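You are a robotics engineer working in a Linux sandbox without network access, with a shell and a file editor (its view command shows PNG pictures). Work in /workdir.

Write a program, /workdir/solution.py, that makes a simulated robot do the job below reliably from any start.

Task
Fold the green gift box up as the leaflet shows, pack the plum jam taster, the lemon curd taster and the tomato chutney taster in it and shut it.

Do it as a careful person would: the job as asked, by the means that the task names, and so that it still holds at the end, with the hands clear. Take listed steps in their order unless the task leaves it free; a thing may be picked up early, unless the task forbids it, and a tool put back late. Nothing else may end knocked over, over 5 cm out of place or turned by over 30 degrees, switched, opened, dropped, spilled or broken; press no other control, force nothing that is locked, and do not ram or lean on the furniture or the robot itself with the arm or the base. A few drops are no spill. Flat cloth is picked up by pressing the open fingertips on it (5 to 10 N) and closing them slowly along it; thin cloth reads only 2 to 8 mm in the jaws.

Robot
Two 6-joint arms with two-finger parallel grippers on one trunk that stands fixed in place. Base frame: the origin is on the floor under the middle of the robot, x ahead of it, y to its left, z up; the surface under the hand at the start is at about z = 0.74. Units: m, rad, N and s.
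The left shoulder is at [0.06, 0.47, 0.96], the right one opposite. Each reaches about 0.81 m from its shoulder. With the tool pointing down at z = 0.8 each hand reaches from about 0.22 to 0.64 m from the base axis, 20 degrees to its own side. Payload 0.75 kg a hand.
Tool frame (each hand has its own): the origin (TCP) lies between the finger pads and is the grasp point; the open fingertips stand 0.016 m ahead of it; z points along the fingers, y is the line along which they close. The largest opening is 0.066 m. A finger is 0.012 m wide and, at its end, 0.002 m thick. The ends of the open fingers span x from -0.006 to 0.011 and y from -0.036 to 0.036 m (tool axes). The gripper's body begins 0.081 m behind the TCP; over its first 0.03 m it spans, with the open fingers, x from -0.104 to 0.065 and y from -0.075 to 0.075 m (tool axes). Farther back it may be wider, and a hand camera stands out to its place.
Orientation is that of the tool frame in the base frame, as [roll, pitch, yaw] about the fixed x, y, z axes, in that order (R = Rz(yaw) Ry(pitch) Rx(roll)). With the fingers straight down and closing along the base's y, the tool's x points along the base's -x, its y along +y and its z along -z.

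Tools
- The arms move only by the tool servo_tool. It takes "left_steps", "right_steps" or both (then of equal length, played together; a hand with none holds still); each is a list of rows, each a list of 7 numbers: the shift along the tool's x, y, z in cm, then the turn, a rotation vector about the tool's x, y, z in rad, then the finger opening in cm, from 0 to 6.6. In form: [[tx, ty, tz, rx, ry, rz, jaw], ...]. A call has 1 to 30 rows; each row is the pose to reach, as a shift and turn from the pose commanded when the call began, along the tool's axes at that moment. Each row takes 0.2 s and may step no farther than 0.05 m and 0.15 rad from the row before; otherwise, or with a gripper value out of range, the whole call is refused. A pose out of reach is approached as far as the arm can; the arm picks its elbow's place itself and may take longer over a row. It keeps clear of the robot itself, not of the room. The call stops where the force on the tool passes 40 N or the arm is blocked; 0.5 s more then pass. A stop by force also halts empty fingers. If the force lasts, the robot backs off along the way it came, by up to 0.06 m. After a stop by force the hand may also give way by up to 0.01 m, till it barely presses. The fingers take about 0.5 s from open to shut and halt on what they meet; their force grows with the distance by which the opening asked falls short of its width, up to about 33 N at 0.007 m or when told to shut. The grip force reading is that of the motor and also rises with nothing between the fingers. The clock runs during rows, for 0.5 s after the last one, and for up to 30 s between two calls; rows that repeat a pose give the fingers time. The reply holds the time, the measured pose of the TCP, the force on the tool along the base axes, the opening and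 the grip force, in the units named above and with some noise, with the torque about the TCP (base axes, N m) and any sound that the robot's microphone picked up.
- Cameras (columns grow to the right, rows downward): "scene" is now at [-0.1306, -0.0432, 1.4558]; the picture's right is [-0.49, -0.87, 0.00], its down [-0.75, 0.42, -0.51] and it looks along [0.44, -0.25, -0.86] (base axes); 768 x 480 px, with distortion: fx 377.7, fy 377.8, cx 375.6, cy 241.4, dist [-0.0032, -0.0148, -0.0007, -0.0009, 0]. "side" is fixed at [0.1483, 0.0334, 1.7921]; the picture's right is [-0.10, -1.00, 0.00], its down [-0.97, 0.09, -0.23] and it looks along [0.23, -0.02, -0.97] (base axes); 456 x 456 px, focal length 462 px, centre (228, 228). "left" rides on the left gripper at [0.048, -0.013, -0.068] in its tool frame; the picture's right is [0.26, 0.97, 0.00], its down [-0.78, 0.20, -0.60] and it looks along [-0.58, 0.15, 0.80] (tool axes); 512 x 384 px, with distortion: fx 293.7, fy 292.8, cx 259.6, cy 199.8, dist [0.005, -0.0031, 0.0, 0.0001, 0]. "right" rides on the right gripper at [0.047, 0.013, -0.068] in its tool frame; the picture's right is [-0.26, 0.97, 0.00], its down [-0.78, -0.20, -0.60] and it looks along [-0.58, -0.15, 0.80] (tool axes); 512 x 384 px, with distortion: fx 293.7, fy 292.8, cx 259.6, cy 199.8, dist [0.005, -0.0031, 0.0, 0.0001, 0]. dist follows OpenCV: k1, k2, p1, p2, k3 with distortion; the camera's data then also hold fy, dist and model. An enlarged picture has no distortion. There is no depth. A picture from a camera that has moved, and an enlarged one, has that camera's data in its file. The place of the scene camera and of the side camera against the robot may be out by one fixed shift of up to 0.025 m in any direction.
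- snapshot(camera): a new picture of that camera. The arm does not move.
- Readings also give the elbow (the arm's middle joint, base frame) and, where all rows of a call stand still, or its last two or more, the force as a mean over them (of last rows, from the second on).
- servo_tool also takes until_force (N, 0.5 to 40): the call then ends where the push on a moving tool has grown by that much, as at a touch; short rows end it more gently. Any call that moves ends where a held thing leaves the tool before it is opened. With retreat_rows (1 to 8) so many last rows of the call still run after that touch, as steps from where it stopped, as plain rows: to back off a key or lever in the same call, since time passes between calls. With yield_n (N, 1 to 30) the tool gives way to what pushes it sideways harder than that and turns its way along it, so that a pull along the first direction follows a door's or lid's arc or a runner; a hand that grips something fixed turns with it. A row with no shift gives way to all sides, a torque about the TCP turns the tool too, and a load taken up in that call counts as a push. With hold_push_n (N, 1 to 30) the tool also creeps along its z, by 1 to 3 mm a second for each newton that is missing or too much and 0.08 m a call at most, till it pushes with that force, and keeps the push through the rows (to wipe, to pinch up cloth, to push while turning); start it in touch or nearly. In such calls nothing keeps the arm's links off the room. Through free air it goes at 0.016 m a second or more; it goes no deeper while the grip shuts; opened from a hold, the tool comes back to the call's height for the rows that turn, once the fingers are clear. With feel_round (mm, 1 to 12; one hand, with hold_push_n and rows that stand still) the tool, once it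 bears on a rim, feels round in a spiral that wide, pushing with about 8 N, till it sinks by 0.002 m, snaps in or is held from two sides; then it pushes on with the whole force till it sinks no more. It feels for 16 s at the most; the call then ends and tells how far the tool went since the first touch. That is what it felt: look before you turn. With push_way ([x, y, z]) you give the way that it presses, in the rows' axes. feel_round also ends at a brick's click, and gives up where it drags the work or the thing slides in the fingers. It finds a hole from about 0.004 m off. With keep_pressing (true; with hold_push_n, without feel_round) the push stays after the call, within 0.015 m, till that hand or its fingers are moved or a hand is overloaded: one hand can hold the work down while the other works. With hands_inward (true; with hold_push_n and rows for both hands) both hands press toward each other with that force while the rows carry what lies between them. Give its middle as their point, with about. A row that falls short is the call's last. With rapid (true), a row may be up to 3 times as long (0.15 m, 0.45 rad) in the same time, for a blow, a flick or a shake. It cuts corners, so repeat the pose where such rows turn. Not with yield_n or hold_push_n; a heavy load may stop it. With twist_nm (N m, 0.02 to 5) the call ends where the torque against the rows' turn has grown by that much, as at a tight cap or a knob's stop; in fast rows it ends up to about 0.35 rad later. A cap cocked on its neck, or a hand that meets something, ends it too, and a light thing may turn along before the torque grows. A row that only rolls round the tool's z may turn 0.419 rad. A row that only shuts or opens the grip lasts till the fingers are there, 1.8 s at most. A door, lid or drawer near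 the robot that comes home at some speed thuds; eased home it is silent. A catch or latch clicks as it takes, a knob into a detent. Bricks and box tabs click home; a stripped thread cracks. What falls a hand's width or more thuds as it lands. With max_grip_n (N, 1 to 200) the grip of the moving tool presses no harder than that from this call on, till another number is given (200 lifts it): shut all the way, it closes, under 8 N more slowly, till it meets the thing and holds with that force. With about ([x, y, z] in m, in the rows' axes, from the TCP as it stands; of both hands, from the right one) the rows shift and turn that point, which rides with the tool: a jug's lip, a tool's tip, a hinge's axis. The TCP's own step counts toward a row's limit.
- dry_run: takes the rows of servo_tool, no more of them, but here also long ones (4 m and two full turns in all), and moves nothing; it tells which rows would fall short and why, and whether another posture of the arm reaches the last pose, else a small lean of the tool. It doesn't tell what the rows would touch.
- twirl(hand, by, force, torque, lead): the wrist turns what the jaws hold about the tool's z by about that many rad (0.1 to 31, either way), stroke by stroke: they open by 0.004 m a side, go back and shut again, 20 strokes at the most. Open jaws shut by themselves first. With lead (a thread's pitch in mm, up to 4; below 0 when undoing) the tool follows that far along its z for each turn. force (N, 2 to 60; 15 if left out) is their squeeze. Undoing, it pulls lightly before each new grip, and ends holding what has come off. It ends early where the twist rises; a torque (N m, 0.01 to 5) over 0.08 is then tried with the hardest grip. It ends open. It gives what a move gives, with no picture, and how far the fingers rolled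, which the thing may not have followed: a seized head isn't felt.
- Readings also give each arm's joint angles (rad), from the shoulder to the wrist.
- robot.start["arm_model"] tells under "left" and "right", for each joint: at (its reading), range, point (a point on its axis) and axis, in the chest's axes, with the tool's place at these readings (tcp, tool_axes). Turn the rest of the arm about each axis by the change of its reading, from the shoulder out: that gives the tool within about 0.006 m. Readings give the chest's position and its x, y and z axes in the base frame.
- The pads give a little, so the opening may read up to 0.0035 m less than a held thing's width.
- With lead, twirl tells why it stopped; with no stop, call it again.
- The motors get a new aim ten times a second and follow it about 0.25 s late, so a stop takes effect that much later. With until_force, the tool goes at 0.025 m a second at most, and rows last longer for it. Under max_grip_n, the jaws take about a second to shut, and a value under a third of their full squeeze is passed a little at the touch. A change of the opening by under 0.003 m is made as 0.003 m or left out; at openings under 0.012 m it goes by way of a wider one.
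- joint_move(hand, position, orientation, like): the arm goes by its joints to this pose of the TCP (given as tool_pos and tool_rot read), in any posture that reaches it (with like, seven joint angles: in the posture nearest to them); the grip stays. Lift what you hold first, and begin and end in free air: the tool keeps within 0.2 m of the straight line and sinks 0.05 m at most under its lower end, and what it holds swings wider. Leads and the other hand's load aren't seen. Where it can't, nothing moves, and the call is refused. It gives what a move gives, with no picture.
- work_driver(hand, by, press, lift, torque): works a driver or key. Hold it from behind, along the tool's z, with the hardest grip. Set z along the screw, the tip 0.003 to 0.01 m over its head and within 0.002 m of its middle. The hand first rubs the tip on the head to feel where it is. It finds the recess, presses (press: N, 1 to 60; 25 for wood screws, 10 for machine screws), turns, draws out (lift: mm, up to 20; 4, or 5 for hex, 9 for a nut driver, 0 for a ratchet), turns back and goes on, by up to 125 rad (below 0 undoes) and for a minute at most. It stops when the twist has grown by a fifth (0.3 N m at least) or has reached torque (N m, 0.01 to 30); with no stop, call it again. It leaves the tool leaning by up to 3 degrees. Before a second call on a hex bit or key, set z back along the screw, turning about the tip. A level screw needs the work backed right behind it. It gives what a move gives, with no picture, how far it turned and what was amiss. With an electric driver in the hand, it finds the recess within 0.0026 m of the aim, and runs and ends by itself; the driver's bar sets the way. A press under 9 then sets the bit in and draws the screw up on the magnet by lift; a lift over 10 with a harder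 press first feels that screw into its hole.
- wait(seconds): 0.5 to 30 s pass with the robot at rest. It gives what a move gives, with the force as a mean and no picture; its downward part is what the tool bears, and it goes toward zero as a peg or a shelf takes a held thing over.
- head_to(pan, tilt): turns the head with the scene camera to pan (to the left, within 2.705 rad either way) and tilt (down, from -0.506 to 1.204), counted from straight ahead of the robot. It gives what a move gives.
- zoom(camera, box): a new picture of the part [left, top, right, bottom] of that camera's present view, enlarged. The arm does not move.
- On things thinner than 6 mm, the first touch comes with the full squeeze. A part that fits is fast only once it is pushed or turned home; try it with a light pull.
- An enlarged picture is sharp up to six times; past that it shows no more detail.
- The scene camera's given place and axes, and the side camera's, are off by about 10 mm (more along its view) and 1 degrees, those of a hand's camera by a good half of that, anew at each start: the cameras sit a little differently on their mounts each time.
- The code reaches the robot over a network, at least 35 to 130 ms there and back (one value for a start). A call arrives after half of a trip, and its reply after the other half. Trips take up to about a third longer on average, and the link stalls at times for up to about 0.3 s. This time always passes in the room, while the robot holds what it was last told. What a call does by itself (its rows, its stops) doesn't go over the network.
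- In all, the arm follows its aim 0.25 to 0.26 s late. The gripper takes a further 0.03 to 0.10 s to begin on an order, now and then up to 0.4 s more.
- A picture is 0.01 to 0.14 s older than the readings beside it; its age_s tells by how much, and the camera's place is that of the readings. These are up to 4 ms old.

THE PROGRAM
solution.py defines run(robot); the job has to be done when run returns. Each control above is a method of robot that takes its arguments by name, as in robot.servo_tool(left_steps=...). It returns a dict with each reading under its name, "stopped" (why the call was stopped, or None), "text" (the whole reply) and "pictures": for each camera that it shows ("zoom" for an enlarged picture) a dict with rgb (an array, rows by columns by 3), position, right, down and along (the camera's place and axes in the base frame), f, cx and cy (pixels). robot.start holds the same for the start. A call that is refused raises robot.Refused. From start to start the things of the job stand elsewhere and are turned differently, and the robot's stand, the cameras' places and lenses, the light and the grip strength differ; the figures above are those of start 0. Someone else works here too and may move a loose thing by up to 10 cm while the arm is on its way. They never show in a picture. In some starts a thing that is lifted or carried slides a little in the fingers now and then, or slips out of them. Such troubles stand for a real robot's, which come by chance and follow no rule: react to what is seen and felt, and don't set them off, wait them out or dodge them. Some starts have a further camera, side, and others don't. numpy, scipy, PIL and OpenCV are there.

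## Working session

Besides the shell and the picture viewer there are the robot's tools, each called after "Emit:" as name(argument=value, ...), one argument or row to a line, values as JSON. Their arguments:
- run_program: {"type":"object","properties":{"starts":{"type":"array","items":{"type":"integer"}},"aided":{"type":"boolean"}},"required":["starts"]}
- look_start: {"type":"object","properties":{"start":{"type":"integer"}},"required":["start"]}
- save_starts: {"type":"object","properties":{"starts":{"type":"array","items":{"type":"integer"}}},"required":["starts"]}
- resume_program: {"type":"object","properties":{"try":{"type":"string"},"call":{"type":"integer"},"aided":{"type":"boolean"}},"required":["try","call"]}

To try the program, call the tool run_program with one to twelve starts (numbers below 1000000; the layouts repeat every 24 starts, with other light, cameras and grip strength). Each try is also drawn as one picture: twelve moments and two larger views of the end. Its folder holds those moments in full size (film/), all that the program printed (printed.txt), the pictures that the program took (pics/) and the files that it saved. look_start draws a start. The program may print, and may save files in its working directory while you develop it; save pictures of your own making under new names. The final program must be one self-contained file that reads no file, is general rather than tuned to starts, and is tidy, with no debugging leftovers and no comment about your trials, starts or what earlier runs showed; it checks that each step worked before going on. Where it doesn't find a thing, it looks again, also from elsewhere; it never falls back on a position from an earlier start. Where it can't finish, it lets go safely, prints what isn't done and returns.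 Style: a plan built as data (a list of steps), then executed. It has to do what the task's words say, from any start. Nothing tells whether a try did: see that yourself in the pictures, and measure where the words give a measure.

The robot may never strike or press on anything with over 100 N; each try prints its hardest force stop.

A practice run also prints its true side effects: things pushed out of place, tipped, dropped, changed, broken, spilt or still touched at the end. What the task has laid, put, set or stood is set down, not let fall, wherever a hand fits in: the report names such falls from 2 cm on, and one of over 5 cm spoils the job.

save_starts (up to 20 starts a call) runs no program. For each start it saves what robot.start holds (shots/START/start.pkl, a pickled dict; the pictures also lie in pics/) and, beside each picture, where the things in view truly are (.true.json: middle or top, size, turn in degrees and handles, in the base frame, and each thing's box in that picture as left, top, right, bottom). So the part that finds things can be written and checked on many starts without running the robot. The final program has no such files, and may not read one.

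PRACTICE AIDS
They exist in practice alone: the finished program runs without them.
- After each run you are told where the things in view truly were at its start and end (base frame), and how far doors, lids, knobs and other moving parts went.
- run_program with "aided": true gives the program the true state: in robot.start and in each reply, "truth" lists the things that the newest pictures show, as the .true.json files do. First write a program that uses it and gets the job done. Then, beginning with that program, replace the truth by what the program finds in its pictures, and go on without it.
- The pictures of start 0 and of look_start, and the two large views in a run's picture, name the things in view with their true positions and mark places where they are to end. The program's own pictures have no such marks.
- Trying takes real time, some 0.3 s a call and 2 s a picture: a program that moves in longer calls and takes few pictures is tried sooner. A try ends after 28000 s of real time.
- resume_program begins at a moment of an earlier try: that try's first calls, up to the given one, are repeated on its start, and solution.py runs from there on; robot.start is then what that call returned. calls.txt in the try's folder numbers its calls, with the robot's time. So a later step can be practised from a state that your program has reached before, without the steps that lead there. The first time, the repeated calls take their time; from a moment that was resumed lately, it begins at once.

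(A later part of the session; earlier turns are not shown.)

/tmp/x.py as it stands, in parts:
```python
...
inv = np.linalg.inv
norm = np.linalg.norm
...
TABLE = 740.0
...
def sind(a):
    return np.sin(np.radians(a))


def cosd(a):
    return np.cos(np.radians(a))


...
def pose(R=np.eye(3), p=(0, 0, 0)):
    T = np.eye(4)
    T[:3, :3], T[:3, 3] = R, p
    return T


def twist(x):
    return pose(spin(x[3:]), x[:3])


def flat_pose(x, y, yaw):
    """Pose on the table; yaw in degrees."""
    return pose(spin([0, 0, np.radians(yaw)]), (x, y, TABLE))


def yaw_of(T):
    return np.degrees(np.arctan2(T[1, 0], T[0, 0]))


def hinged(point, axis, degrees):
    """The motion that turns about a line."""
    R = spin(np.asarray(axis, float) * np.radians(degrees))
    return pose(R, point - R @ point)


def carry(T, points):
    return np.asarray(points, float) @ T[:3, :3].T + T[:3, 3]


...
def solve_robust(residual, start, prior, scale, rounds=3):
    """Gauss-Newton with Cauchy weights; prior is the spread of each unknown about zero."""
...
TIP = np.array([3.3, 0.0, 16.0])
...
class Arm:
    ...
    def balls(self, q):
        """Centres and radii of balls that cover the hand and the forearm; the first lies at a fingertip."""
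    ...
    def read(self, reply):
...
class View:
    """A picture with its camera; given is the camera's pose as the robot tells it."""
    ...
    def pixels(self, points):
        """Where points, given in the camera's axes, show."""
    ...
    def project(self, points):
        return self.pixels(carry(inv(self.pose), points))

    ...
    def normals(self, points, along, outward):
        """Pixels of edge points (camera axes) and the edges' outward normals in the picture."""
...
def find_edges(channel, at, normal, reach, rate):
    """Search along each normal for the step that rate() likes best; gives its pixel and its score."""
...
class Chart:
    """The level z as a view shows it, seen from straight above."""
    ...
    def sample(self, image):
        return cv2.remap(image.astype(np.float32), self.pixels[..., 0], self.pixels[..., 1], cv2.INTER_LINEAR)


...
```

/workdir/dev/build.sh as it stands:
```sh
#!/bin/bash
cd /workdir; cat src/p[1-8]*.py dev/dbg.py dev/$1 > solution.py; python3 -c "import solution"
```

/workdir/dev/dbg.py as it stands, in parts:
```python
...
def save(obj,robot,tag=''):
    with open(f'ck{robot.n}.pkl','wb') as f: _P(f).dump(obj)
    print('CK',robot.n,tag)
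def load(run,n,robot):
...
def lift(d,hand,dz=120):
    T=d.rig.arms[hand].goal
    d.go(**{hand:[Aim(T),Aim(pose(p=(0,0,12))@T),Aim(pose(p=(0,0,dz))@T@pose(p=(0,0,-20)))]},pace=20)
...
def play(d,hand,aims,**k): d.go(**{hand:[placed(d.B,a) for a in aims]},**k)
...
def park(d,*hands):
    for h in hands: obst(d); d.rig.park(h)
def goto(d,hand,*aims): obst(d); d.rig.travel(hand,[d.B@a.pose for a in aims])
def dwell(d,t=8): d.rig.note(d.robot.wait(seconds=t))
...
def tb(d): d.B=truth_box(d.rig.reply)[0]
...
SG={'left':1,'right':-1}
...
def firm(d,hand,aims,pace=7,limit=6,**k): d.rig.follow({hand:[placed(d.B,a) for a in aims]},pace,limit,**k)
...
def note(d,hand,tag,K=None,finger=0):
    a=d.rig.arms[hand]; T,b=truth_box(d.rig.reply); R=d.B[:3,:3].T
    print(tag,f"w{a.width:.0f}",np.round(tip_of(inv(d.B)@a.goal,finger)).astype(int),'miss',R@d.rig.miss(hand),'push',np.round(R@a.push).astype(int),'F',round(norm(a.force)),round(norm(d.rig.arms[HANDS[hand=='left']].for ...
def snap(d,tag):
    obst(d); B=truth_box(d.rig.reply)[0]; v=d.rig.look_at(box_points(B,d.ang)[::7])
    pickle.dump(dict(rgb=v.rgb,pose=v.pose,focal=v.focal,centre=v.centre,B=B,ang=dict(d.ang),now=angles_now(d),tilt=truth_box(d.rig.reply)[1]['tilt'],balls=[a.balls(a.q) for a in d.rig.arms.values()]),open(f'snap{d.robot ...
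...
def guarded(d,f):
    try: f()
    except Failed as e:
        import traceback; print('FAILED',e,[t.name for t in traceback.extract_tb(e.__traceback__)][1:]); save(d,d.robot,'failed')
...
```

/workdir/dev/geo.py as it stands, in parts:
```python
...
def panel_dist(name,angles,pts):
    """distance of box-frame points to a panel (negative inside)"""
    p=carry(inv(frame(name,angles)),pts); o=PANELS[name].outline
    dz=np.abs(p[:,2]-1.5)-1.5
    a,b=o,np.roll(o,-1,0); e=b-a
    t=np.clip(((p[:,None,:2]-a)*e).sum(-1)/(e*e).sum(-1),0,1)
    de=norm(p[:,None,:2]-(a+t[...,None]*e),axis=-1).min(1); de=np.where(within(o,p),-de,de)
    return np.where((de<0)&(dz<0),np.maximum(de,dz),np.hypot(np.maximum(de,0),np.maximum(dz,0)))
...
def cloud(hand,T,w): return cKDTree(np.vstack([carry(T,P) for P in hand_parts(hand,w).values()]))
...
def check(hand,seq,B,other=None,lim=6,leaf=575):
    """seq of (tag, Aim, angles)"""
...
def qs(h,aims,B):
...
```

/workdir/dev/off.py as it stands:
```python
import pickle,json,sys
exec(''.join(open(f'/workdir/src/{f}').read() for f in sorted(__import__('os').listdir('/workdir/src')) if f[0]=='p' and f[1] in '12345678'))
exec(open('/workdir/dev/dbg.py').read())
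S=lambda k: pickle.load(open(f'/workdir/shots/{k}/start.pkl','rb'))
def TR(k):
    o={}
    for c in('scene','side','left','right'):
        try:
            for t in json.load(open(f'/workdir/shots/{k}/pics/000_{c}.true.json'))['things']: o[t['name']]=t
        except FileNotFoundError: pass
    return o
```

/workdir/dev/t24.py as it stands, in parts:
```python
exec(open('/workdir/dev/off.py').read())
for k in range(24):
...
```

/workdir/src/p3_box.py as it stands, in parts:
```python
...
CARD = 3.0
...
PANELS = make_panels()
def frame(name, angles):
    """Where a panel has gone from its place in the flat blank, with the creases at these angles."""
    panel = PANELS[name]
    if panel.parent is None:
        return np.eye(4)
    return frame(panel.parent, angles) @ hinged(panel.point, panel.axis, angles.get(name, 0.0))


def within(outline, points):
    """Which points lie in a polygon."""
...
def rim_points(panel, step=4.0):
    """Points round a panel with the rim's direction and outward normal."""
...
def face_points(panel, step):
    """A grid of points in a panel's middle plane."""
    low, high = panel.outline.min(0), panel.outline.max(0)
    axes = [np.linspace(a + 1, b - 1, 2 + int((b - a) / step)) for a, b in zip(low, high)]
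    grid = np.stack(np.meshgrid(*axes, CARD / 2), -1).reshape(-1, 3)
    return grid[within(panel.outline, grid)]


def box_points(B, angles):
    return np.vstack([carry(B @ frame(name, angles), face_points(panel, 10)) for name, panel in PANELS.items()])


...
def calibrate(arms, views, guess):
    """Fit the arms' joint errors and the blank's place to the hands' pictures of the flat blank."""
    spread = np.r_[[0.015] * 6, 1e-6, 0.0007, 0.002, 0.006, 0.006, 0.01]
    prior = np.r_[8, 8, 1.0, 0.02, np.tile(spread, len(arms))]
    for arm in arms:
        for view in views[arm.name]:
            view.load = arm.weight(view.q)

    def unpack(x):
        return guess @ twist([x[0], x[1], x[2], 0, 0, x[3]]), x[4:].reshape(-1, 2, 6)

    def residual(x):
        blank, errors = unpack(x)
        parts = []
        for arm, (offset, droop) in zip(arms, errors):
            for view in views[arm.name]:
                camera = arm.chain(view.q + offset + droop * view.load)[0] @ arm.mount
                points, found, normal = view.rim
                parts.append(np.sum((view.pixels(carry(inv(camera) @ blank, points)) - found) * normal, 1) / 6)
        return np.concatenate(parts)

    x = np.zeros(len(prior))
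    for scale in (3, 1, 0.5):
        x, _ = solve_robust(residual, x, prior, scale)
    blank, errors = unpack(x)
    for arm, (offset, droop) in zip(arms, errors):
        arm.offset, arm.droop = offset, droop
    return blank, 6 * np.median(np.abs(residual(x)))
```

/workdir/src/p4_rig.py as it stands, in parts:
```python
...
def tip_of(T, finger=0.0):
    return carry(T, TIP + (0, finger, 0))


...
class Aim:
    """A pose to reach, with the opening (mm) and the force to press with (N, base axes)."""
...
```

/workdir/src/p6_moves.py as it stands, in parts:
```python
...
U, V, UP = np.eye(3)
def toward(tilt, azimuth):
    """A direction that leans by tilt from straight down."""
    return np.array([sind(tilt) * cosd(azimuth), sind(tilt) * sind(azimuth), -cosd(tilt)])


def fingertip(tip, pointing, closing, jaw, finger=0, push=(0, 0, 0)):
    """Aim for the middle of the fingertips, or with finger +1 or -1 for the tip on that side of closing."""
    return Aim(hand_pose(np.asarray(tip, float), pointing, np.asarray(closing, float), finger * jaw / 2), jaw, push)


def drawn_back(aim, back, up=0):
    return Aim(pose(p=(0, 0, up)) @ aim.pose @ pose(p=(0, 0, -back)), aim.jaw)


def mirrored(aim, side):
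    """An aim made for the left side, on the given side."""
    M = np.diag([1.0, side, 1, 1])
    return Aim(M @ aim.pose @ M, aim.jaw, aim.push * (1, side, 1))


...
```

```bash
cd /workdir && cat >> src/p6_moves.py <<'EOF'


def on_wall_top(side, height=0, force=0):
    """Shut fingers on top of a finished side wall, leaning away from the lid."""
    return mirrored(fingertip((-5, 91, 69 + height), toward(42, -90), -V, 0, push=-force * UP), side)


def over_corner(lid, flap, tilt, gap=0, force=0, jaw=None):
    """The left hand's fingers on the outsides of lid and flap; with a jaw given, on the lid alone."""
    angles = {"back": 90, "lid": lid, "flap": flap}
    L, F = frame("lid", angles), frame("flap", angles)
    across = U * cosd(tilt) + UP * sind(tilt)
    if jaw is None:
        front = carry(F, (230.7 + 34, 10, 0))
        jaw = (L[:3, 3] - front) @ L[:3, 2] / (across @ L[:3, 2])
        rear = front + jaw * across
    else:
        rear = carry(L, (230.7 - 30, 10, 0))
    return fingertip(rear + gap * UP, toward(tilt, 0), across, jaw, 1, force * L[:3, 2])
EOF
cat > dev/t28.py <<'EOF'
exec(open('/workdir/dev/geo.py').read())
base={'front':89,'back':90,'left wing':98,'right wing':97,**{s+k:90 for s in('left ','right ') for k in('front ear','back ear','outer','top','inner')}}
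B=flat_pose(334,98,2)
a=on_wall_top(-1); check('right',[('hold',Aim(B@a.pose,0),{**base,'lid':l,'flap':105}) for l in(0,90)],B,lim=5)
other=cloud('right',B@a.pose,0)
L=[(0,77,-28),(15,82,-18),(30,95,-3),(42,108,8),(52,110,15),(60,110,21),(65,109,24),(69,104,22,0,0,60),(80,97,12,0,0,66),(90,90,5,0,0,66)]
for flip in(0,1):
    seq=[]
    for s in L:
        a=over_corner(*s); T=a.pose
        if flip: T=T@hinged(TIP,UP,180)
        seq.append((f'{s[:2]} w{a.jaw:.0f}',Aim(B@T,a.jaw),{**base,'lid':s[0],'flap':s[1]}))
    check('left',seq,B,other,lim=3)
for s in L:
    ang={**base,'lid':s[0],'flap':s[1]}
    print(s[:2],'tip',carry(frame('flap',ang),(289.7,0,0)),'wing-flap',round(panel_dist('flap',ang,carry(frame('left wing',ang),rim_points(PANELS['left wing'],2)[0])).min(),1))
EOF
python3 dev/t28.py
```

```text
    hold [ -5 -91  69] q 0.9 0.6 1.8 -2.0 -0.5 -0.1 t+:rt-1
    hold [ -5 -91  69] q 0.9 0.6 1.8 -2.0 -0.5 -0.1 t+:rt-1
(0, 77) w39 [ 41  10 176] q 0.7 0.8 0.9 0.3 1.8 -0.8 t+:lid-0 t-:flap0
(15, 82) w42 [ 14  10 163] q 0.8 0.6 1.2 0.2 1.6 -0.8 t+:lid-0 t-:flap-0
(30, 95) w42 [ -6  10 142] q 0.9 0.4 1.5 0.0 1.2 -0.6 t+:lid0 t-:flap-0
(42, 108) w41 [-14  10 122] q 1.0 0.4 1.7 -0.1 1.0 -0.5 t+:lid0 t-:flap-0
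(52, 110) w43 [-21  10 107] q 1.1 0.4 1.8 -0.3 0.9 -0.3 t+:lid0 t-:flap-0
(60, 110) w44 [-25  10  96] q 1.1 0.4 1.8 -0.5 0.8 -0.1 t+:lid0 t-:flap-0
(65, 109) w45 [-27  10  88] q 1.2 0.4 1.9 -0.6 0.8 -0.0 t+:lid0 t-:flap-0
(69, 104) w60 [-45  10  85] q 1.2 0.4 1.9 -0.5 0.8 -0.0 t+:lid0
(80, 97) w66 [-53  10  75] q 1.1 0.4 1.8 -0.3 0.8 -0.2 t+:lid-0
(90, 90) w66 [-55  10  65] q 1.1 0.4 1.8 -0.1 0.9 -0.4 t+:lid-0
(0, 77) w39 [ 41  10 176] q None t+:flap0 t-:lid-0
(15, 82) w42 [ 14  10 163] q None t+:flap-0 t-:lid-0
(30, 95) w42 [ -6  10 142] q None t+:flap-0 t-:lid0
(42, 108) w41 [-14  10 122] q None t+:flap-0 t-:lid0
(52, 110) w43 [-21  10 107] q None t+:flap0 t-:lid0
(60, 110) w44 [-25  10  96] q None t+:flap-0 t-:lid0
(65, 109) w45 [-27  10  88] q None t+:flap-0 t-:lid0
(69, 104) w60 [-45  10  85] q None t-:lid0
(80, 97) w66 [-53  10  75] q 1.1 0.4 1.9 -0.3 0.8 2.9 t-:lid-0
(90, 90) w66 [-55  10  65] q 1.1 0.4 1.8 -0.1 0.9 2.7 t-:lid-0
(0, 77) tip [ -0.7   0.  190.4] wing-flap 6.2
(15, 82) tip [-30.5   0.  166.3] wing-flap 6.2
(30, 95) tip [-47.2   0.  128.5] wing-flap 6.1
(42, 108) tip [-47.3   0.   97.3] wing-flap 5.3
(52, 110) tip [-49.1   0.   78.1] wing-flap 4.4
(60, 110) tip [-49.7   0.   63.3] wing-flap 4.4
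(65, 109) tip [-50.    0.   54.2] wing-flap 4.9
(69, 104) tip [-54.    0.   47.3] wing-flap 5.9
(80, 97) tip [-55.5   0.   26.7] wing-flap 6.1
(90, 90) tip [-54.1   0.    7.6] wing-flap 6.2
```

```bash
cd /workdir && cat >> dev/dbg.py <<'EOF'
def hold_top(d,hand,P=15):
    A=lambda *a: on_wall_top(SG[hand],*a)
    goto(d,hand,drawn_back(A(8),50),A(0)); play(d,hand,[A(8)],settle=True); play(d,hand,[A(0),A(0,P)],pace=3); note(d,hand,'hold',(hand[0]+'wt',))
def shut(d,each=True):
    h='left'; n=lambda t: note(d,h,t,('tf','l','llw','rlw','fw')); A=over_corner
    first=A(0,77,-28); first=Aim(first.pose,56)
    way=[A(*s) for s in[(15,84,-18),(30,97,-3),(42,109,8),(52,112,15),(60,112,21),(66,110,24)]]
    last=[A(*s) for s in[(69,104,22,0,0,60),(80,97,12,0,0,66),(90,90,5,0,0,66),(91,90,5,0,5,66)]]
    goto(d,h,drawn_back(first,60),first,*way,*last); play(d,h,[drawn_back(first,25)],settle=True); play(d,h,[first],pace=10); n('at')
    for a in way+last:
        firm(d,h,[a],pace=6,limit=4)
        if each: n('shut')
    dwell(d); n('dwelt'); play(d,h,[Aim(a.pose),drawn_back(a,0,10),drawn_back(a,0,80)],pace=8); n('off')
EOF
cat > dev/e52.py <<'EOF'
def run(robot):
    d,robot=load('083_start0',831,robot); guarded(d,lambda: chain(d,robot))
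def chain(d,robot):
    tb(d); hold_top(d,'right'); tb(d); save(d,robot,'held'); shut(d); lift(d,'right'); park(d,'left','right'); dwell(d,20); snap(d,'shut'); print(d.ang)
EOF
dev/build.sh e52.py
```

```text
(no output)
```

Emit:
resume_program(
  try="083_start0",
  call=831,
  aided=true,
)

```text
start 0: the program ran to its end; ended at 1255 s after 7 calls; force stops 0; side effects: gift right roll is still touched; gift tomato was dropped, not set down; tomato chutney taster was let fall 6 cm into its place; picture: runs/084_start0/film.png
truly, at the start (base frame, m): green gift box middle [0.322, 0.047, 0.741], turned -105.0 degrees; plum jam taster middle [0.404, -0.336, 0.764], turned 13.0 degrees; green gift box inside top [0.326, 0.046, 0.743], turned -105.0 degrees; lemon curd taster middle [0.39, -0.274, 0.764], turned 13.0 degrees; tomato chutney taster middle [0.376, -0.213, 0.764], turned 13.0 degrees; green gift box back wall middle [0.408, 0.024, 0.741], turned to -0.0 degrees (shut 90.0, open 0.0); green gift box right back ear middle [0.377, -0.087, 0.741], turned to 0.0 degrees (shut 90.0, open 0.0); green gift box right outer wall middle [0.29, -0.075, 0.741], turned to -0.0 degrees (shut 90.0, open 0.0); taster tray middle [0.39, -0.274, 0.746], turned 13.0 degrees; green gift box right wall top middle [0.281, -0.11, 0.741], turned to 0.0 degrees (shut 90.0, open 0.0); green gift box front wall middle [0.236, 0.069, 0.741], turned to 0.0 degrees (shut 90.0, open 0.0); green gift box lid middle [0.493, 0.002, 0.741], turned to -0.0 degrees (shut 90.0, open 0.0); green gift box right front ear middle [0.208, -0.042, 0.741], turned to -0.0 degrees (shut 90.0, open 0.0); green gift box right lid wing middle [0.466, -0.1, 0.741], turned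 to 0.0 degrees (shut 90.0, open 0.0); green gift box right inner wall middle [0.272, -0.144, 0.741], turned to 0.0 degrees (shut 90.0, open 0.0); green gift box left back ear middle [0.436, 0.136, 0.741], turned to 0.0 degrees (shut 90.0, open 0.0)
truly, at the end (base frame, m): green gift box middle [0.334, 0.098, 0.742], turned -88.0 degrees; plum jam taster middle [0.361, 0.099, 0.762], turned 14.0 degrees; green gift box inside top [0.338, 0.098, 0.743], turned -88.0 degrees; lemon curd taster middle [0.319, 0.129, 0.762], turned 9.0 degrees; tomato chutney taster middle [0.362, -0.238, 0.764], turned 44.0 degrees; green gift box right wall top middle [0.337, 0.008, 0.807], turned to 83.1 degrees (shut 90.0, open 0.0); green gift box right outer wall middle [0.337, 0.005, 0.774], turned to 89.6 degrees (shut 90.0, open 0.0); green gift box right inner wall middle [0.337, 0.012, 0.775], turned to 96.2 degrees (shut 90.0, open 0.0); green gift box right front ear middle [0.305, 0.007, 0.773], turned to 89.5 degrees (shut 90.0, open 0.0); green gift box right lid wing middle [0.369, 0.02, 0.862], turned to 96.5 degrees (shut 90.0, open 0.0); green gift box front wall middle [0.277, 0.097, 0.774], turned to 89.3 degrees (shut 90.0, open 0.0); green gift box lid middle [0.39, 0.1, 0.861], turned to 0.2 degrees (shut 90.0, open 0.0); green gift box back wall middle [0.391, 0.1, 0.774], turned to 90.1 degrees (shut 90.0, open 0.0); green gift box tuck flap middle [0.362, 0.099, 0.922], turned to 77.3 degrees (shut 90.0, open 0.0); green gift box left lid wing middle [0.364, 0.177, 0.862], turned to 98.9 degrees (shut 90.0, open 0.0); green gift box left wall top middle [0.332, 0.188, 0.806], turned to 91.5 degrees (shut 90.0, open 0.0)
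truly, parts that move: green gift box back wall turns from 90 (shut) to 0 (open) degrees: -0 at the start, -0 to 91.2 on the way, 90.1 at the end; green gift box right back ear turns from 90 (shut) to 0 (open) degrees: 0 at the start, 0 to 0 on the way, 0 at the end; green gift box right outer wall turns from 90 (shut) to 0 (open) degrees: -0 at the start, -0 to 89.6 on the way, 89.6 at the end; green gift box right wall top turns from 90 (shut) to 0 (open) degrees: 0 at the start, 0 to 83.1 on the way, 83.1 at the end; green gift box front wall turns from 90 (shut) to 0 (open) degrees: 0 at the start, 0 to 90.5 on the way, 89.3 at the end; green gift box lid turns from 90 (shut) to 0 (open) degrees: -0 at the start, -1.5 to 6.2 on the way, 0.2 at the end; green gift box right front ear turns from 90 (shut) to 0 (open) degrees: -0 at the start, -0 to 89.5 on the way, 89.5 at the end; green gift box right lid wing turns from 90 (shut) to 0 (open) degrees: 0 at the start, 0 to 165.6 on the way, 96.5 at the end
hold w0 [ -5 -91  69] miss [-0.6 -0.9 -1.9] push [  0   0 -15] F 14 1 box [0 0 2] 0 0 rwt=83.1
CK 838 held
FAILED the left hand can't reach [278. 106. 804.] ['<lambda>', 'chain', 'shut', 'goto', 'travel']
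CK 838 failed
```

```bash
cd /workdir && cat > dev/t29.py <<'EOF'
exec(open('/workdir/dev/geo.py').read())
for B in(flat_pose(334,98,2),flat_pose(320,120,0),flat_pose(320,120,-15)):
  for t in(-28,-20,-12):
    f=over_corner(0,77,t)
    print(t,round(f.jaw),tip_of(f.pose,f.jaw/2),[qs('left',[drawn_back(f,b),f],B) for b in(25,60)])
EOF
python3 dev/t29.py
```

```text
-28 39 [ 58.   10.  166.6] ['q1<0.81 0.3..0.3 1.8..1.9 -0.8..-0.8', 'q1<0.98 0.3..0.4 1.8..2.2 -0.8..-0.7']
-20 36 [ 58.   10.  172.3] ['q1<0.69 0.2..0.2 1.7..1.8 -0.8..-0.8', 'q1<0.75 0.2..0.3 1.7..1.9 -0.8..-0.8']
-12 35 [ 58.   10.  177.5] ['q1<0.58 0.2..0.2 1.6..1.6 -0.8..-0.8', 'q1<0.60 0.2..0.2 1.6..1.8 -0.8..-0.7']
-28 39 [ 58.   10.  166.6] ['q1<0.70 0.3..0.3 1.8..1.9 -0.9..-0.8', 'q1<0.77 0.3..0.3 1.8..2.0 -0.9..-0.8']
-20 36 [ 58.   10.  172.3] ['q1<0.59 0.2..0.2 1.6..1.7 -0.8..-0.8', 'q1<0.62 0.2..0.2 1.6..1.9 -0.8..-0.8']
-12 35 [ 58.   10.  177.5] ['q1<0.49 0.1..0.1 1.5..1.6 -0.8..-0.8', 'q1<0.50 0.1..0.1 1.5..1.7 -0.8..-0.8']
-28 39 [ 58.   10.  166.6] ['q1<0.83 0.2..0.2 1.9..2.0 -1.0..-1.0', None]
-20 36 [ 58.   10.  172.3] ['q1<0.68 0.2..0.2 1.7..1.8 -1.0..-1.0', 'q1<0.75 0.2..0.2 1.7..2.0 -1.0..-1.0']
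-12 35 [ 58.   10.  177.5] ['q1<0.55 0.1..0.1 1.6..1.7 -1.0..-1.0', 'q1<0.58 0.1..0.1 1.6..1.8 -1.0..-1.0']
```

```bash
cd /workdir && python3 - <<'EOF'
p='dev/dbg.py'; s=open(p).read()
s=s.replace("first=A(0,77,-28); first=Aim(first.pose,56)","first=A(0,77,-24); first=Aim(first.pose,56)")
s=s.replace("goto(d,h,drawn_back(first,60),first,*way,*last); play(d,h,[drawn_back(first,25)],settle=True)","goto(d,h,drawn_back(first,10,50),first,*way,*last); play(d,h,[drawn_back(first,10,15)],settle=True)")
open(p,'w').write(s)
EOF
cat > dev/e52.py <<'EOF'
def run(robot):
    d,robot=load('084_start0',838,robot); guarded(d,lambda: chain(d,robot))
def chain(d,robot):
    shut(d); lift(d,'right'); park(d,'left','right'); dwell(d,20); snap(d,'shut'); print(d.ang)
EOF
dev/build.sh e52.py
```

```text
(no output)
```

Emit:
resume_program(
  try="084_start0",
  call=838,
  aided=true,
)

```text
start 0: the program ran to its end; ended at 1332 s after 40 calls; force stops 0; side effects: gift tomato was dropped, not set down; tomato chutney taster was let fall 6 cm into its place; picture: runs/085_start0/film.png
truly, at the start (base frame, m): green gift box middle [0.322, 0.047, 0.741], turned -105.0 degrees; plum jam taster middle [0.404, -0.336, 0.764], turned 13.0 degrees; green gift box inside top [0.326, 0.046, 0.743], turned -105.0 degrees; lemon curd taster middle [0.39, -0.274, 0.764], turned 13.0 degrees; tomato chutney taster middle [0.376, -0.213, 0.764], turned 13.0 degrees; green gift box back wall middle [0.408, 0.024, 0.741], turned to -0.0 degrees (shut 90.0, open 0.0); green gift box right back ear middle [0.377, -0.087, 0.741], turned to 0.0 degrees (shut 90.0, open 0.0); green gift box right outer wall middle [0.29, -0.075, 0.741], turned to -0.0 degrees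 (shut 90.0, open 0.0); taster tray middle [0.39, -0.274, 0.746], turned 13.0 degrees; green gift box right wall top middle [0.281, -0.11, 0.741], turned to 0.0 degrees (shut 90.0, open 0.0); green gift box front wall middle [0.236, 0.069, 0.741], turned to 0.0 degrees (shut 90.0, open 0.0); green gift box lid middle [0.493, 0.002, 0.741], turned to -0.0 degrees (shut 90.0, open 0.0); green gift box right front ear middle [0.208, -0.042, 0.741], turned to -0.0 degrees (shut 90.0, open 0.0); green gift box right lid wing middle [0.466, -0.1, 0.741], turned to 0.0 degrees (shut 90.0, open 0.0); green gift box right inner wall middle [0.272, -0.144, 0.741], turned to 0.0 degrees (shut 90.0, open 0.0); green gift box left back ear middle [0.436, 0.136, 0.741], turned to 0.0 degrees (shut 90.0, open 0.0)
truly, at the end (base frame, m): green gift box middle [0.333, 0.098, 0.741], turned -88.0 degrees; plum jam taster middle [0.36, 0.099, 0.762], turned 15.0 degrees; green gift box inside top [0.337, 0.099, 0.743], turned -88.0 degrees; lemon curd taster middle [0.317, 0.129, 0.762], turned 10.0 degrees; tomato chutney taster middle [0.362, -0.238, 0.764], turned 44.0 degrees; taster tray middle [0.39, -0.274, 0.746], turned 13.0 degrees; green gift box left wall top middle [0.33, 0.189, 0.806], turned to 91.5 degrees (shut 90.0, open 0.0); green gift box left outer wall middle [0.329, 0.192, 0.774], turned to 89.6 degrees (shut 90.0, open 0.0); green gift box left front ear middle [0.298, 0.187, 0.773], turned to 89.5 degrees (shut 90.0, open 0.0); green gift box left inner wall middle [0.33, 0.185, 0.774], turned to 87.9 degrees (shut 90.0, open 0.0); green gift box left lid wing middle [0.331, 0.177, 0.781], turned to 98.8 degrees (shut 90.0, open 0.0)
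truly, parts that move: green gift box back wall turns from 90 (shut) to 0 (open) degrees: -0 at the start, -0 to 91.2 on the way, 91.2 at the end; green gift box right back ear turns from 90 (shut) to 0 (open) degrees: 0 at the start, 0 to 0 on the way, 0 at the end; green gift box right outer wall turns from 90 (shut) to 0 (open) degrees: -0 at the start, -0 to 89.6 on the way, 89.6 at the end; green gift box right wall top turns from 90 (shut) to 0 (open) degrees: 0 at the start, 0 to 83.1 on the way, 83.1 at the end; green gift box front wall turns from 90 (shut) to 0 (open) degrees: 0 at the start, 0 to 89.9 on the way, 89.2 at the end; green gift box lid turns from 90 (shut) to 0 (open) degrees: -0 at the start, -0 to 90.8 on the way, 90.8 at the end; green gift box right front ear turns from 90 (shut) to 0 (open) degrees: -0 at the start, -0 to -0 on the way, -0 at the end; green gift box right lid wing turns from 90 (shut) to 0 (open) degrees: 0 at the start, 0 to 96.5 on the way, 96.4 at the end
at w56 [ 41  10 177] miss [-2.3 -1.3 -1.6] push [0 0 0] F 7 13 box [0 0 2] 0 0 fw=89.4 l=0.2 llw=98.9 rlw=96.5 tf=77.3
shut w42 [ 14  10 162] miss [ 0.5 -0.3  1.3] push [ 0  0 -1] F 5 13 box [0 0 1] 0 0 fw=89.4 l=13.1 llw=98.9 rlw=96.5 tf=83.0
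shut w42 [ -5  10 141] miss [ 0.6 -0.7  2.5] push [ 0  0 -4] F 2 13 box [0 0 1] 0 0 fw=89.4 l=27.4 llw=98.9 rlw=96.5 tf=95.7
shut w41 [-14  10 122] miss [-1.4 -1.9  1.8] push [ 1  0 -4] F 5 13 box [-1  0  1] 0 0 fw=89.4 l=39.6 llw=98.8 rlw=96.5 tf=106.9
shut w41 [-20  10 107] miss [-2.5 -2.4  1.8] push [ 1 -1 -4] F 3 13 box [-1  0  1] 0 0 fw=89.4 l=50.3 llw=98.8 rlw=96.5 tf=109.2
shut w43 [-24  10  95] miss [-3.  -2.4  0.9] push [ 2  0 -4] F 5 13 box [-1  0  1] 0 0 fw=89.4 l=58.7 llw=98.8 rlw=96.5 tf=108.4
shut w44 [-26  10  86] miss [-2.  -1.9 -0.4] push [ 1  0 -3] F 4 14 box [-1  0  1] 0 0 fw=89.9 l=65.4 llw=98.8 rlw=96.4 tf=109.6
shut w60 [-45  10  85] miss [1.8 0.6 0.2] push [0 0 0] F 6 14 box [-1  0  1] 0 0 fw=89.9 l=66.5 llw=98.8 rlw=96.4 tf=105.1
shut w66 [-53  10  75] miss [0.8 0.6 0.7] push [0 0 0] F 4 14 box [-1  0  1] 0 0 fw=89.8 l=77.6 llw=98.8 rlw=96.4 tf=100.0
shut w66 [-55  10  65] miss [0.5 0.6 0.8] push [ 1 -1 -3] F 6 14 box [-1  0  1] 0 0 fw=89.2 l=88.2 llw=98.8 rlw=96.4 tf=91.4
shut w66 [-55  10  64] miss [ 0.3  0.6 -0.6] push [ 0  0 -5] F 4 14 box [-1  0  1] 0 0 fw=89.2 l=90.0 llw=98.8 rlw=96.4 tf=89.7
dwelt w66 [-55  10  64] miss [ 0.4  0.5 -1.3] push [ 0  0 -5] F 3 13 box [-1  0  1] 0 0 fw=89.2 l=90.7 llw=98.8 rlw=96.4 tf=88.9
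off w66 [-55  10 144] miss [-0.3  1.2 -3.4] push [0 0 0] F 2 14 box [-1  0  1] 0 0 fw=89.2 l=90.8 llw=98.8 rlw=96.4 tf=88.8
{'left inner': 87.9, 'left top': 91.5, 'left outer': 89.6, 'right outer': 89.6, 'right top': 83.1, 'right inner': 96.2, 'left front ear': 89.5, 'right front ear': 89.5, 'right back ear': 89.5, 'left back ear': 89.5, 'front': 89.2, 'back': 91.2, 'right wing': 96.4, 'lid': 90.8, 'left wing': 98.8, 'flap': 88.8}
```

```bash
cd /workdir && ls runs/*/snap*.pkl && python3 - <<'EOF'
import pickle,glob,numpy as np
from PIL import Image
fs=[sorted(glob.glob(p))[-1] for p in('runs/073*/snap*lears.pkl','runs/073*/snap*_D.pkl','runs/082*/snap*packed.pkl','runs/085*/snap*shut.pkl')]
ims=[pickle.load(open(f,'rb'))['rgb'] for f in fs]; print([i.shape for i in ims])
Image.fromarray(np.vstack([np.hstack(ims[:2]),np.hstack(ims[2:])])).save('/tmp/m.png')
EOF
```

```text
runs/055_start0/snap162_front.pkl
runs/055_start0/snap196_lfe.pkl
runs/055_start0/snap227_lbe.pkl
runs/058_start0/snap162_front.pkl
runs/058_start0/snap188_lfe.pkl
runs/058_start0/snap226_lbe.pkl
runs/058_start0/snap243_C.pkl
runs/058_start0/snap274_rfe.pkl
runs/058_start0/snap312_rbe.pkl
runs/058_start0/snap345_side1.pkl
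runs/058_start0/snap361_D.pkl
runs/062_start0/snap182_front.pkl
runs/064_start0/snap222_lfe.pkl
runs/064_start0/snap249_lbe.pkl
runs/064_start0/snap266_C.pkl
runs/065_start0/snap322_rfe.pkl
runs/065_start0/snap365_rbe.pkl
runs/067_start0/snap409_side1.pkl
runs/067_start0/snap422_D.pkl
runs/073_start0/snap258_lears.pkl
runs/073_start0/snap423_D.pkl
runs/079_start0/snap522_rclicked.pkl
runs/081_start0/snap643_E.pkl
runs/082_start0/snap709_packed.pkl
runs/082_start0/snap724_F.pkl
runs/083_start0/snap831_wings.pkl
runs/085_start0/snap878_shut.pkl
[(480, 768, 3), (480, 768, 3), (480, 768, 3), (480, 768, 3)]
```

View /tmp/m.png

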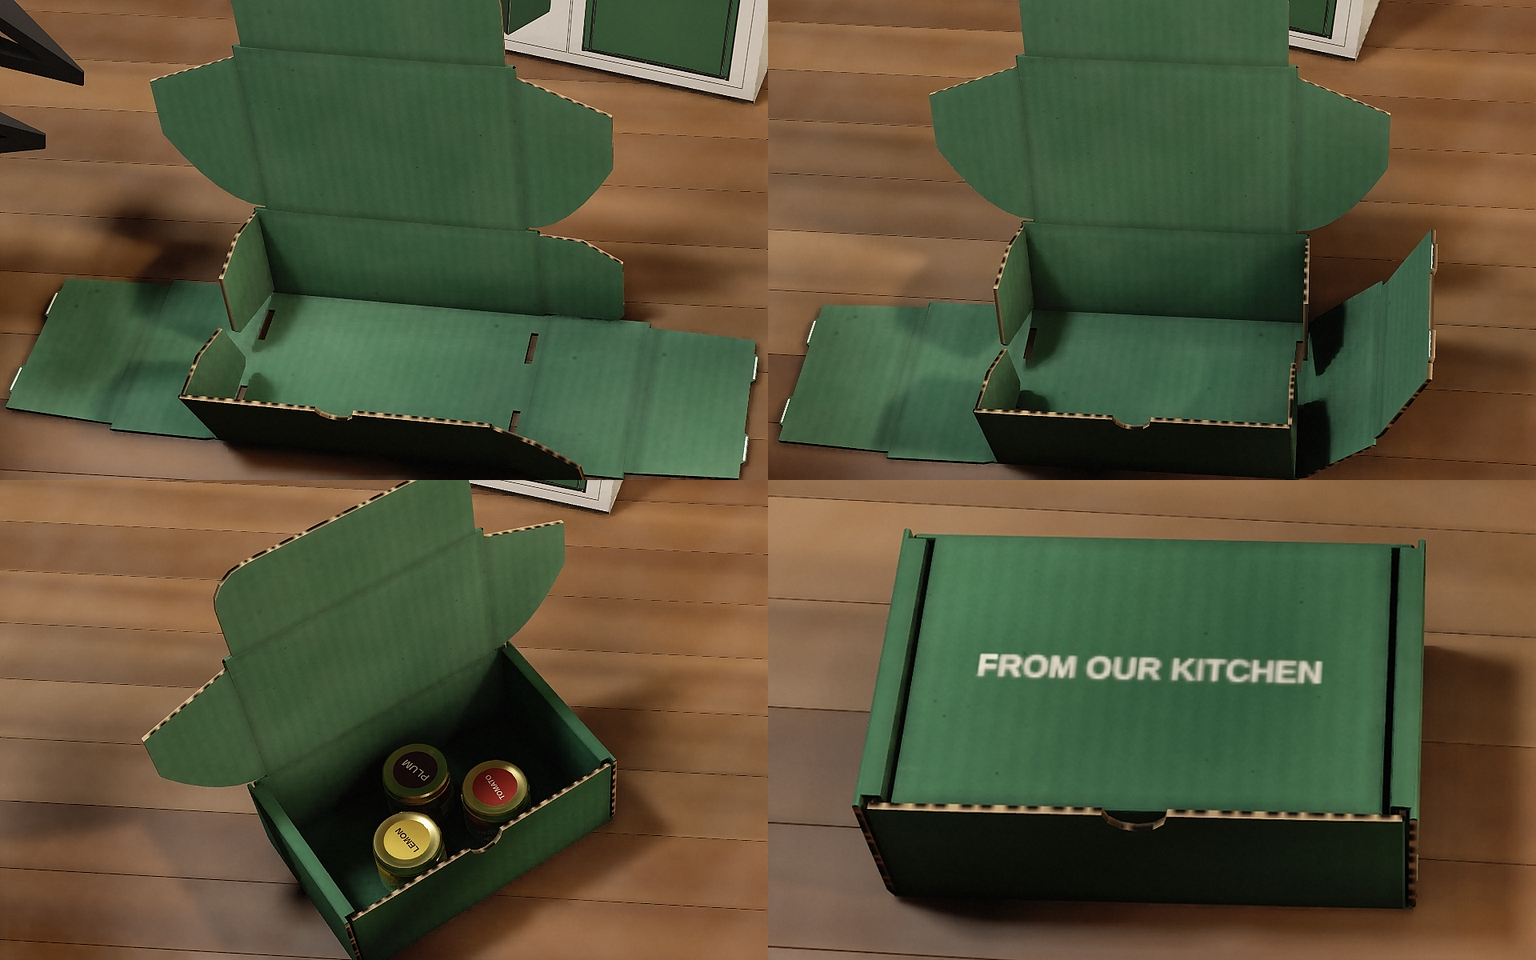

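```bash
cd /workdir && cat >> src/p5_find.py <<'EOF'


def cut_edges(panel):
    """The points of a panel's rim that lie on a cut and not on a crease, with their directions."""
    points, along, outward = rim_points(panel)
    cut = ~np.any([within(other.outline, points + 0.4 * outward) for other in PANELS.values()], 0)
    return points[cut] - (0, 0, CARD / 2), along[cut], outward[cut]


CUTS = {name: cut_edges(panel) for name, panel in PANELS.items()}


class Box:
    """The box's pose on the table and the angles of its creases."""

    def __init__(self, pose, angles=None):
        self.pose, self.angles = pose, dict.fromkeys(PANELS, 0.0) | (angles or {})

    def changed(self, shift=(0, 0, 0), angles=None):
        """A copy, shifted by (u, v, degrees) and with some creases at other angles."""
        return Box(self.pose @ twist([*shift[:2], 0, 0, 0, np.radians(shift[2])]), self.angles | (angles or {}))

    def frames(self):
        frames = {None: self.pose}
        for name, panel in PANELS.items():
            frames[name] = frames[panel.parent] @ hinged(panel.point, panel.axis, self.angles[name])
        return [frames[name] for name in PANELS]

    def points(self):
        return np.vstack([carry(F, face_points(panel, 10)) for F, panel in zip(self.frames(), PANELS.values())])

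    def cuts(self):
        """Middle, direction, outward normal and thickness direction of each piece of cut edge."""
        parts = [(carry(F, points), along @ F[:3, :3].T, outward @ F[:3, :3].T, np.tile(F[:3, 2], (len(points), 1)))
                 for F, (points, along, outward) in zip(self.frames(), CUTS.values())]
        return [np.vstack(part) for part in zip(*parts)]

    def hides(self, eye, points):
        """Which points lie behind a panel, seen from eye."""
        hidden = np.zeros(len(points), bool)
        for F, panel in zip(self.frames(), PANELS.values()):
            E, P = (carry(inv(F), p) - (0, 0, CARD / 2) for p in (eye, points))
            behind = np.flatnonzero(P[:, 2] * np.sign(E[2]) < -0.5)
            hidden[behind] |= within(panel.outline, E + (P[behind] - E) * E[2] / (E[2] - P[behind, 2:]))
        return hidden

    def drawn(self, view):
        """1 where the view should show green card, 0 on cut edges and elsewhere."""
        image = np.zeros(view.green.shape, np.uint8)
        for F, panel in zip(self.frames(), PANELS.values()):
            for z in (0, CARD):
                corners = view.project(carry(F, np.insert(panel.outline, 2, z, 1)))
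                cv2.fillPoly(image, [np.int32(16 * corners)], 1, shift=4)
        middle, along, outward, across = self.cuts()
        eye = view.pose[:3, 3]
        shown = np.sum(outward * (eye - middle), 1) > 0.2 * norm(eye - middle, axis=1)
        shown[shown] = ~self.hides(eye, middle[shown])
        corners = [(middle + a * along + b * across)[shown] for a, b in ((-2, -1.2), (2, -1.2), (2, 1.2), (-2, 1.2))]
        for quad in np.int32(16 * view.project(np.stack(corners, 1))):
            cv2.fillConvexPoly(image, quad, 0, shift=4)
        return image


class Sighting:
    """A view of the box; balls (centres, radii) cover what stands in front of it."""

    def __init__(self, view, balls):
        self.view = view
        clear = np.ones(view.green.shape, np.uint8)
        for centre, radius in zip(carry(inv(view.pose), balls[0]), balls[1]):
            cv2.circle(clear, np.int32(view.pixels(centre)), int(radius * view.focal[0] / max(centre[2], 1)), 0, -1)
        green, brown = view.green > 0.04, view.green < -0.045
        self.evidence = (green.astype(np.float32) - (brown | (clear & ~green & (view.bright > 110)).astype(bool)))
        self.evidence *= view.bright > 12

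    def score(self, box):
        return cv2.sumElems(self.evidence * box.drawn(self.view))[0]

    def slide(self, box, steps):
        """Shift and turn the box while that makes it cover more green."""
        best = self.score(box)
        for step in steps:
            for _ in range(12):
                tried = [box.changed(step * way * (1, 1, 0.4)) for way in np.vstack([np.eye(3), -np.eye(3)])]
                scores = [self.score(other) for other in tried]
                if max(scores) <= best:
                    break
                best, box = max(scores), tried[np.argmax(scores)]
        return box

    def scan(self, box, name):
        """Try one crease at all angles; without evidence it keeps the one it has."""
        angles = np.arange(-9.0, 126, 3)
        scores = [self.score(box.changed(angles={name: angle})) - 1.5 * abs(angle - box.angles[name]) for angle in angles]
        return box.changed(angles={name: angles[np.argmax(scores)]})

    def refine(self, box):
        """Fit pose and angles to the edges of the green faces; also gives the number of edge points that fit."""
        view, camera = self.view, inv(self.view.pose)
        prior, x = np.r_[10, 10, 4, np.full(len(PANELS), 2.0)], np.zeros(3 + len(PANELS))

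        def model(x):
            return box.changed(x[:3], {name: box.angles[name] + change for name, change in zip(PANELS, x[3:])})

        for reach in (6, 4, 3):
            middle, along, outward, across = model(x).cuts()
            lift = CARD / 2 * np.sign(np.sum(across * (view.pose[:3, 3] - middle), 1))[:, None]
            at, normal = view.normals(carry(camera, middle + lift * across), *(d @ camera[:3, :3].T for d in (along, outward)))
            image = model(x).drawn(view)
            inside, outside = (map_coordinates(image, (at + d * normal).T[::-1], order=0) for d in (-2.5, 2))
            found, score = find_edges(view.green, at, normal, reach, card_to_wood)
            good = (inside > outside) & (score > 1) & ~model(x).hides(view.pose[:3, 3], middle)

            def residual(x):
                middle, _, _, across = model(x).cuts()
                return np.sum((view.project(middle + lift * across) - found) * normal, 1)[good] / 3

            x, _ = solve_robust(residual, x, prior, reach / 9, 2)
        return model(x), np.sum(np.abs(residual(x)) < 0.5)

    def fit(self, box, doubtful):
        for steps in ((32, 16, 8, 4, 2), (2, 1)):
            box = self.slide(box, steps)
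            for name in doubtful:
                box = self.scan(box, name)
        return self.refine(box)
EOF
cat > dev/t30.py <<'EOF'
exec(open('/workdir/dev/off.py').read())
import glob,time
rng=np.random.default_rng(0)
D={'front':['front','back'],'lfe':['left front ear'],'lbe':['left back ear'],'rfe':['right front ear'],'rbe':['right back ear'],'side1':['right outer','right top','right inner'],'lears':['left front ear','left back ear'],'wings':['flap','left wing','right wing'],'shut':['lid']}
for f in sorted(glob.glob('/workdir/runs/0[6-8]*/snap*.pkl')):
    s=pickle.load(open(f,'rb')); tag=f.split('_')[-1][:-4]
    v=View(dict(rgb=s['rgb'],right=s['pose'][:3,0],down=s['pose'][:3,1],along=s['pose'][:3,2],position=s['pose'][:3,3]/1000,f=s['focal'][0],cx=s['centre'][0],cy=s['centre'][1]))
    T=Box(s['B'],s['ang']); dd=D.get(tag,[])
    g=T.changed(rng.normal(0,1,3)*(15,15,5),{k:T.angles[k]*rng.uniform(0.5,1.1) for k in dd})
    t=time.time(); S_=Sighting(v,[np.concatenate(p) for p in zip(*s['balls'])]); b,n=S_.fit(g,dd)
    E=inv(T.pose)@b.pose
    print(f[14:17],tag,E[:2,3],round(yaw_of(E),1),n,'tilt',s['tilt'],{''.join(w[0] for w in k.split()):(round(T.angles[k]),round(b.angles[k])) for k in PANELS if k in dd or abs(T.angles[k]-b.angles[k])>2.5},round(time.time()-t,1))
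EOF
python3 dev/t30.py
```

```text
062 front [ 0.5 -0.6] -0.6 169 tilt 0 {'f': (78, 77), 'b': (72, 71)} 0.9
064 lfe [ 0.1 -1. ] -0.6 244 tilt 0 {'lfe': (90, 90)} 0.7
064 lbe [ 0.8 -0.6] -0.5 245 tilt 0 {'lbe': (86, 87)} 0.7
064 C [ 0.2 -0.1] 0.2 211 tilt 0 {} 0.5
065 rfe [0.4 0.1] -0.1 172 tilt 0 {'rfe': (95, 97)} 0.7
065 rbe [0.3 0.1] -0.5 256 tilt 0 {'rbe': (86, 87)} 0.7
067 side1 [0.2 0.2] -0.3 248 tilt 0 {'ro': (49, 50), 'rt': (6, 5), 'ri': (13, 14)} 1.2
067 D [0.2 0.9] -0.4 338 tilt 0 {} 0.3
073 lears [ 0.5 -0.6] 0.2 301 tilt 0 {'lfe': (94, 93), 'lbe': (84, 84)} 0.8
073 D [0.4 0.6] 0.1 274 tilt 0 {} 0.4
079 rclicked [0.7 1. ] -0.7 202 tilt 0 {} 0.3
081 E [0.9 0.8] -0.6 210 tilt 0 {} 0.4
082 packed [1.3 0.6] -0.5 209 tilt 0 {} 0.3
082 F [-0.8  1.2] 0.1 139 tilt 0 {'l': (0, 3), 'f': (0, -3), 'rfe': (90, 92)} 0.3
083 wings [-0.4  1.6] -0.5 139 tilt 0 {'l': (0, 3), 'f': (77, 79), 'lw': (99, 99), 'rw': (96, 98)} 1.4
085 shut [1.7 2.2] -0.1 62 tilt 0 {'l': (91, 94)} 0.6
```

```bash
cd /workdir && cat > dev/t31.py <<'EOF'
exec(open('/workdir/dev/off.py').read())
from PIL import Image
T=[]
for k in range(24):
    v=View(S(k)['pictures']['scene']); c=Chart(v,TABLE,(150,-450),(800,550),4.0)
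    s=v.smooth; sat=(s[...,0]-s[...,2])/(s.sum(-1)+40)
    rgb=np.dstack([c.sample(v.rgb[...,i]) for i in range(3)]); sa=c.sample(sat); br=c.sample(v.bright); g=c.sample(v.green)
    wood=np.median(sa[(g<-0.06)&(br>60)]); wb=np.median(br[(g<-0.06)&(br>60)])
    pale=(sa<0.55*wood)&(g<0.02)&(br>0.75*wb)
    pale=cv2.morphologyEx(pale.astype(np.uint8),cv2.MORPH_OPEN,np.ones((2,2),np.uint8))>0
    im=rgb.copy(); im[pale]=(255,0,255)
    for p in box_points(flat_pose(340,225,0),{})[::3]:
        im[int((p[1]+450)/4),int((p[0]-150)/4)]=(0,255,255)
    im=np.ascontiguousarray(np.uint8(im).transpose(1,0,2)[::-1,::-1]); cv2.putText(im,f'{k} {wood:.2f} {wb:.0f}',(2,158),0,0.4,(255,255,0)); T.append(im)
Image.fromarray(np.vstack([np.hstack(T[i:i+6]) for i in range(0,24,6)])).save('/tmp/m.png')
EOF
python3 dev/t31.py
```

```text
(no output)
```

View /tmp/m.png

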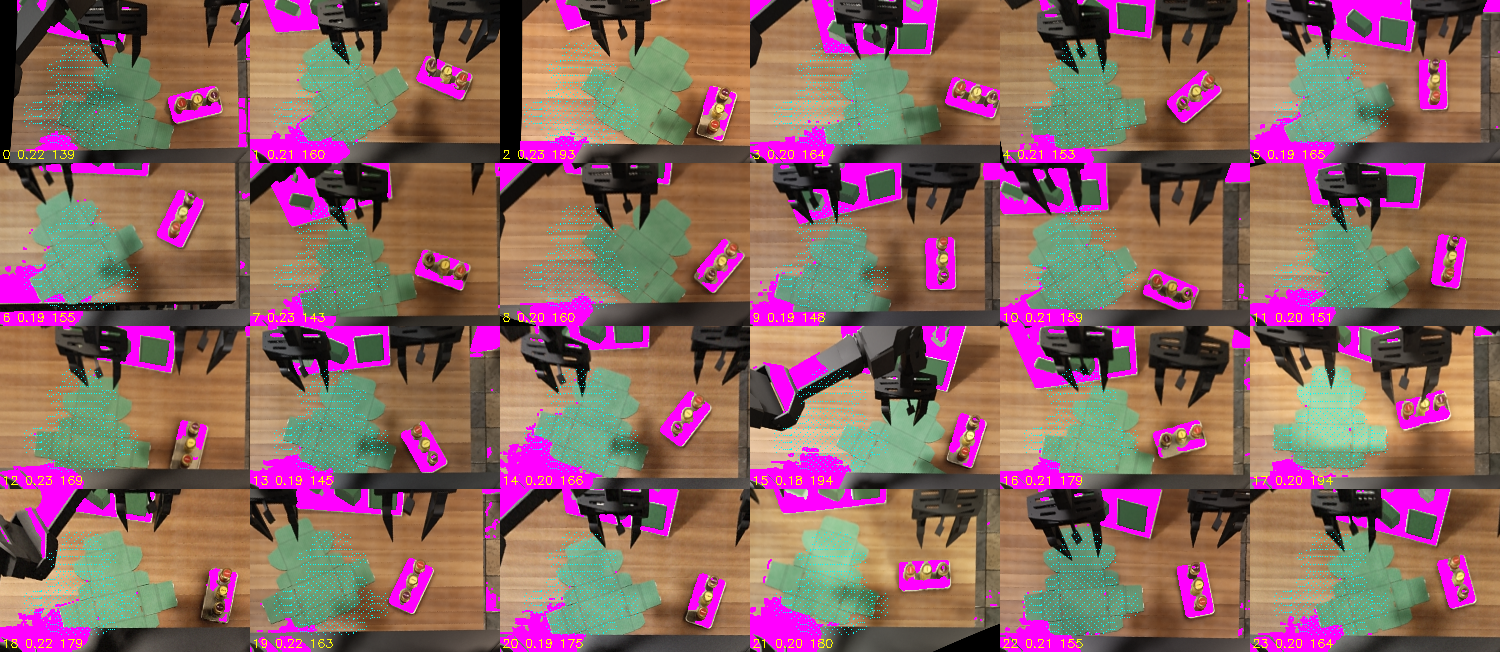

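```bash
cd /workdir && cat > dev/t32.py <<'EOF'
exec(open('/workdir/dev/off.py').read())
from PIL import Image
rows=[]
N=('plum jam taster','lemon curd taster','tomato chutney taster')
for k in(0,2,4,7,10,13,17,21):
    v=View(S(k)['pictures']['right']); T=TR(k); row=[]
    for n in N:
        p=np.array(T[n]['centre'][:2])*1000; c=Chart(v,783,p-40,p+40,0.5)
        row.append(np.dstack([c.sample(v.rgb[...,i]) for i in range(3)])[:160,:160])
    rows.append(np.vstack(row))
Image.fromarray(np.uint8(np.hstack(rows))).save('/tmp/m.png')
EOF
python3 dev/t32.py
```

```text
(no output)
```

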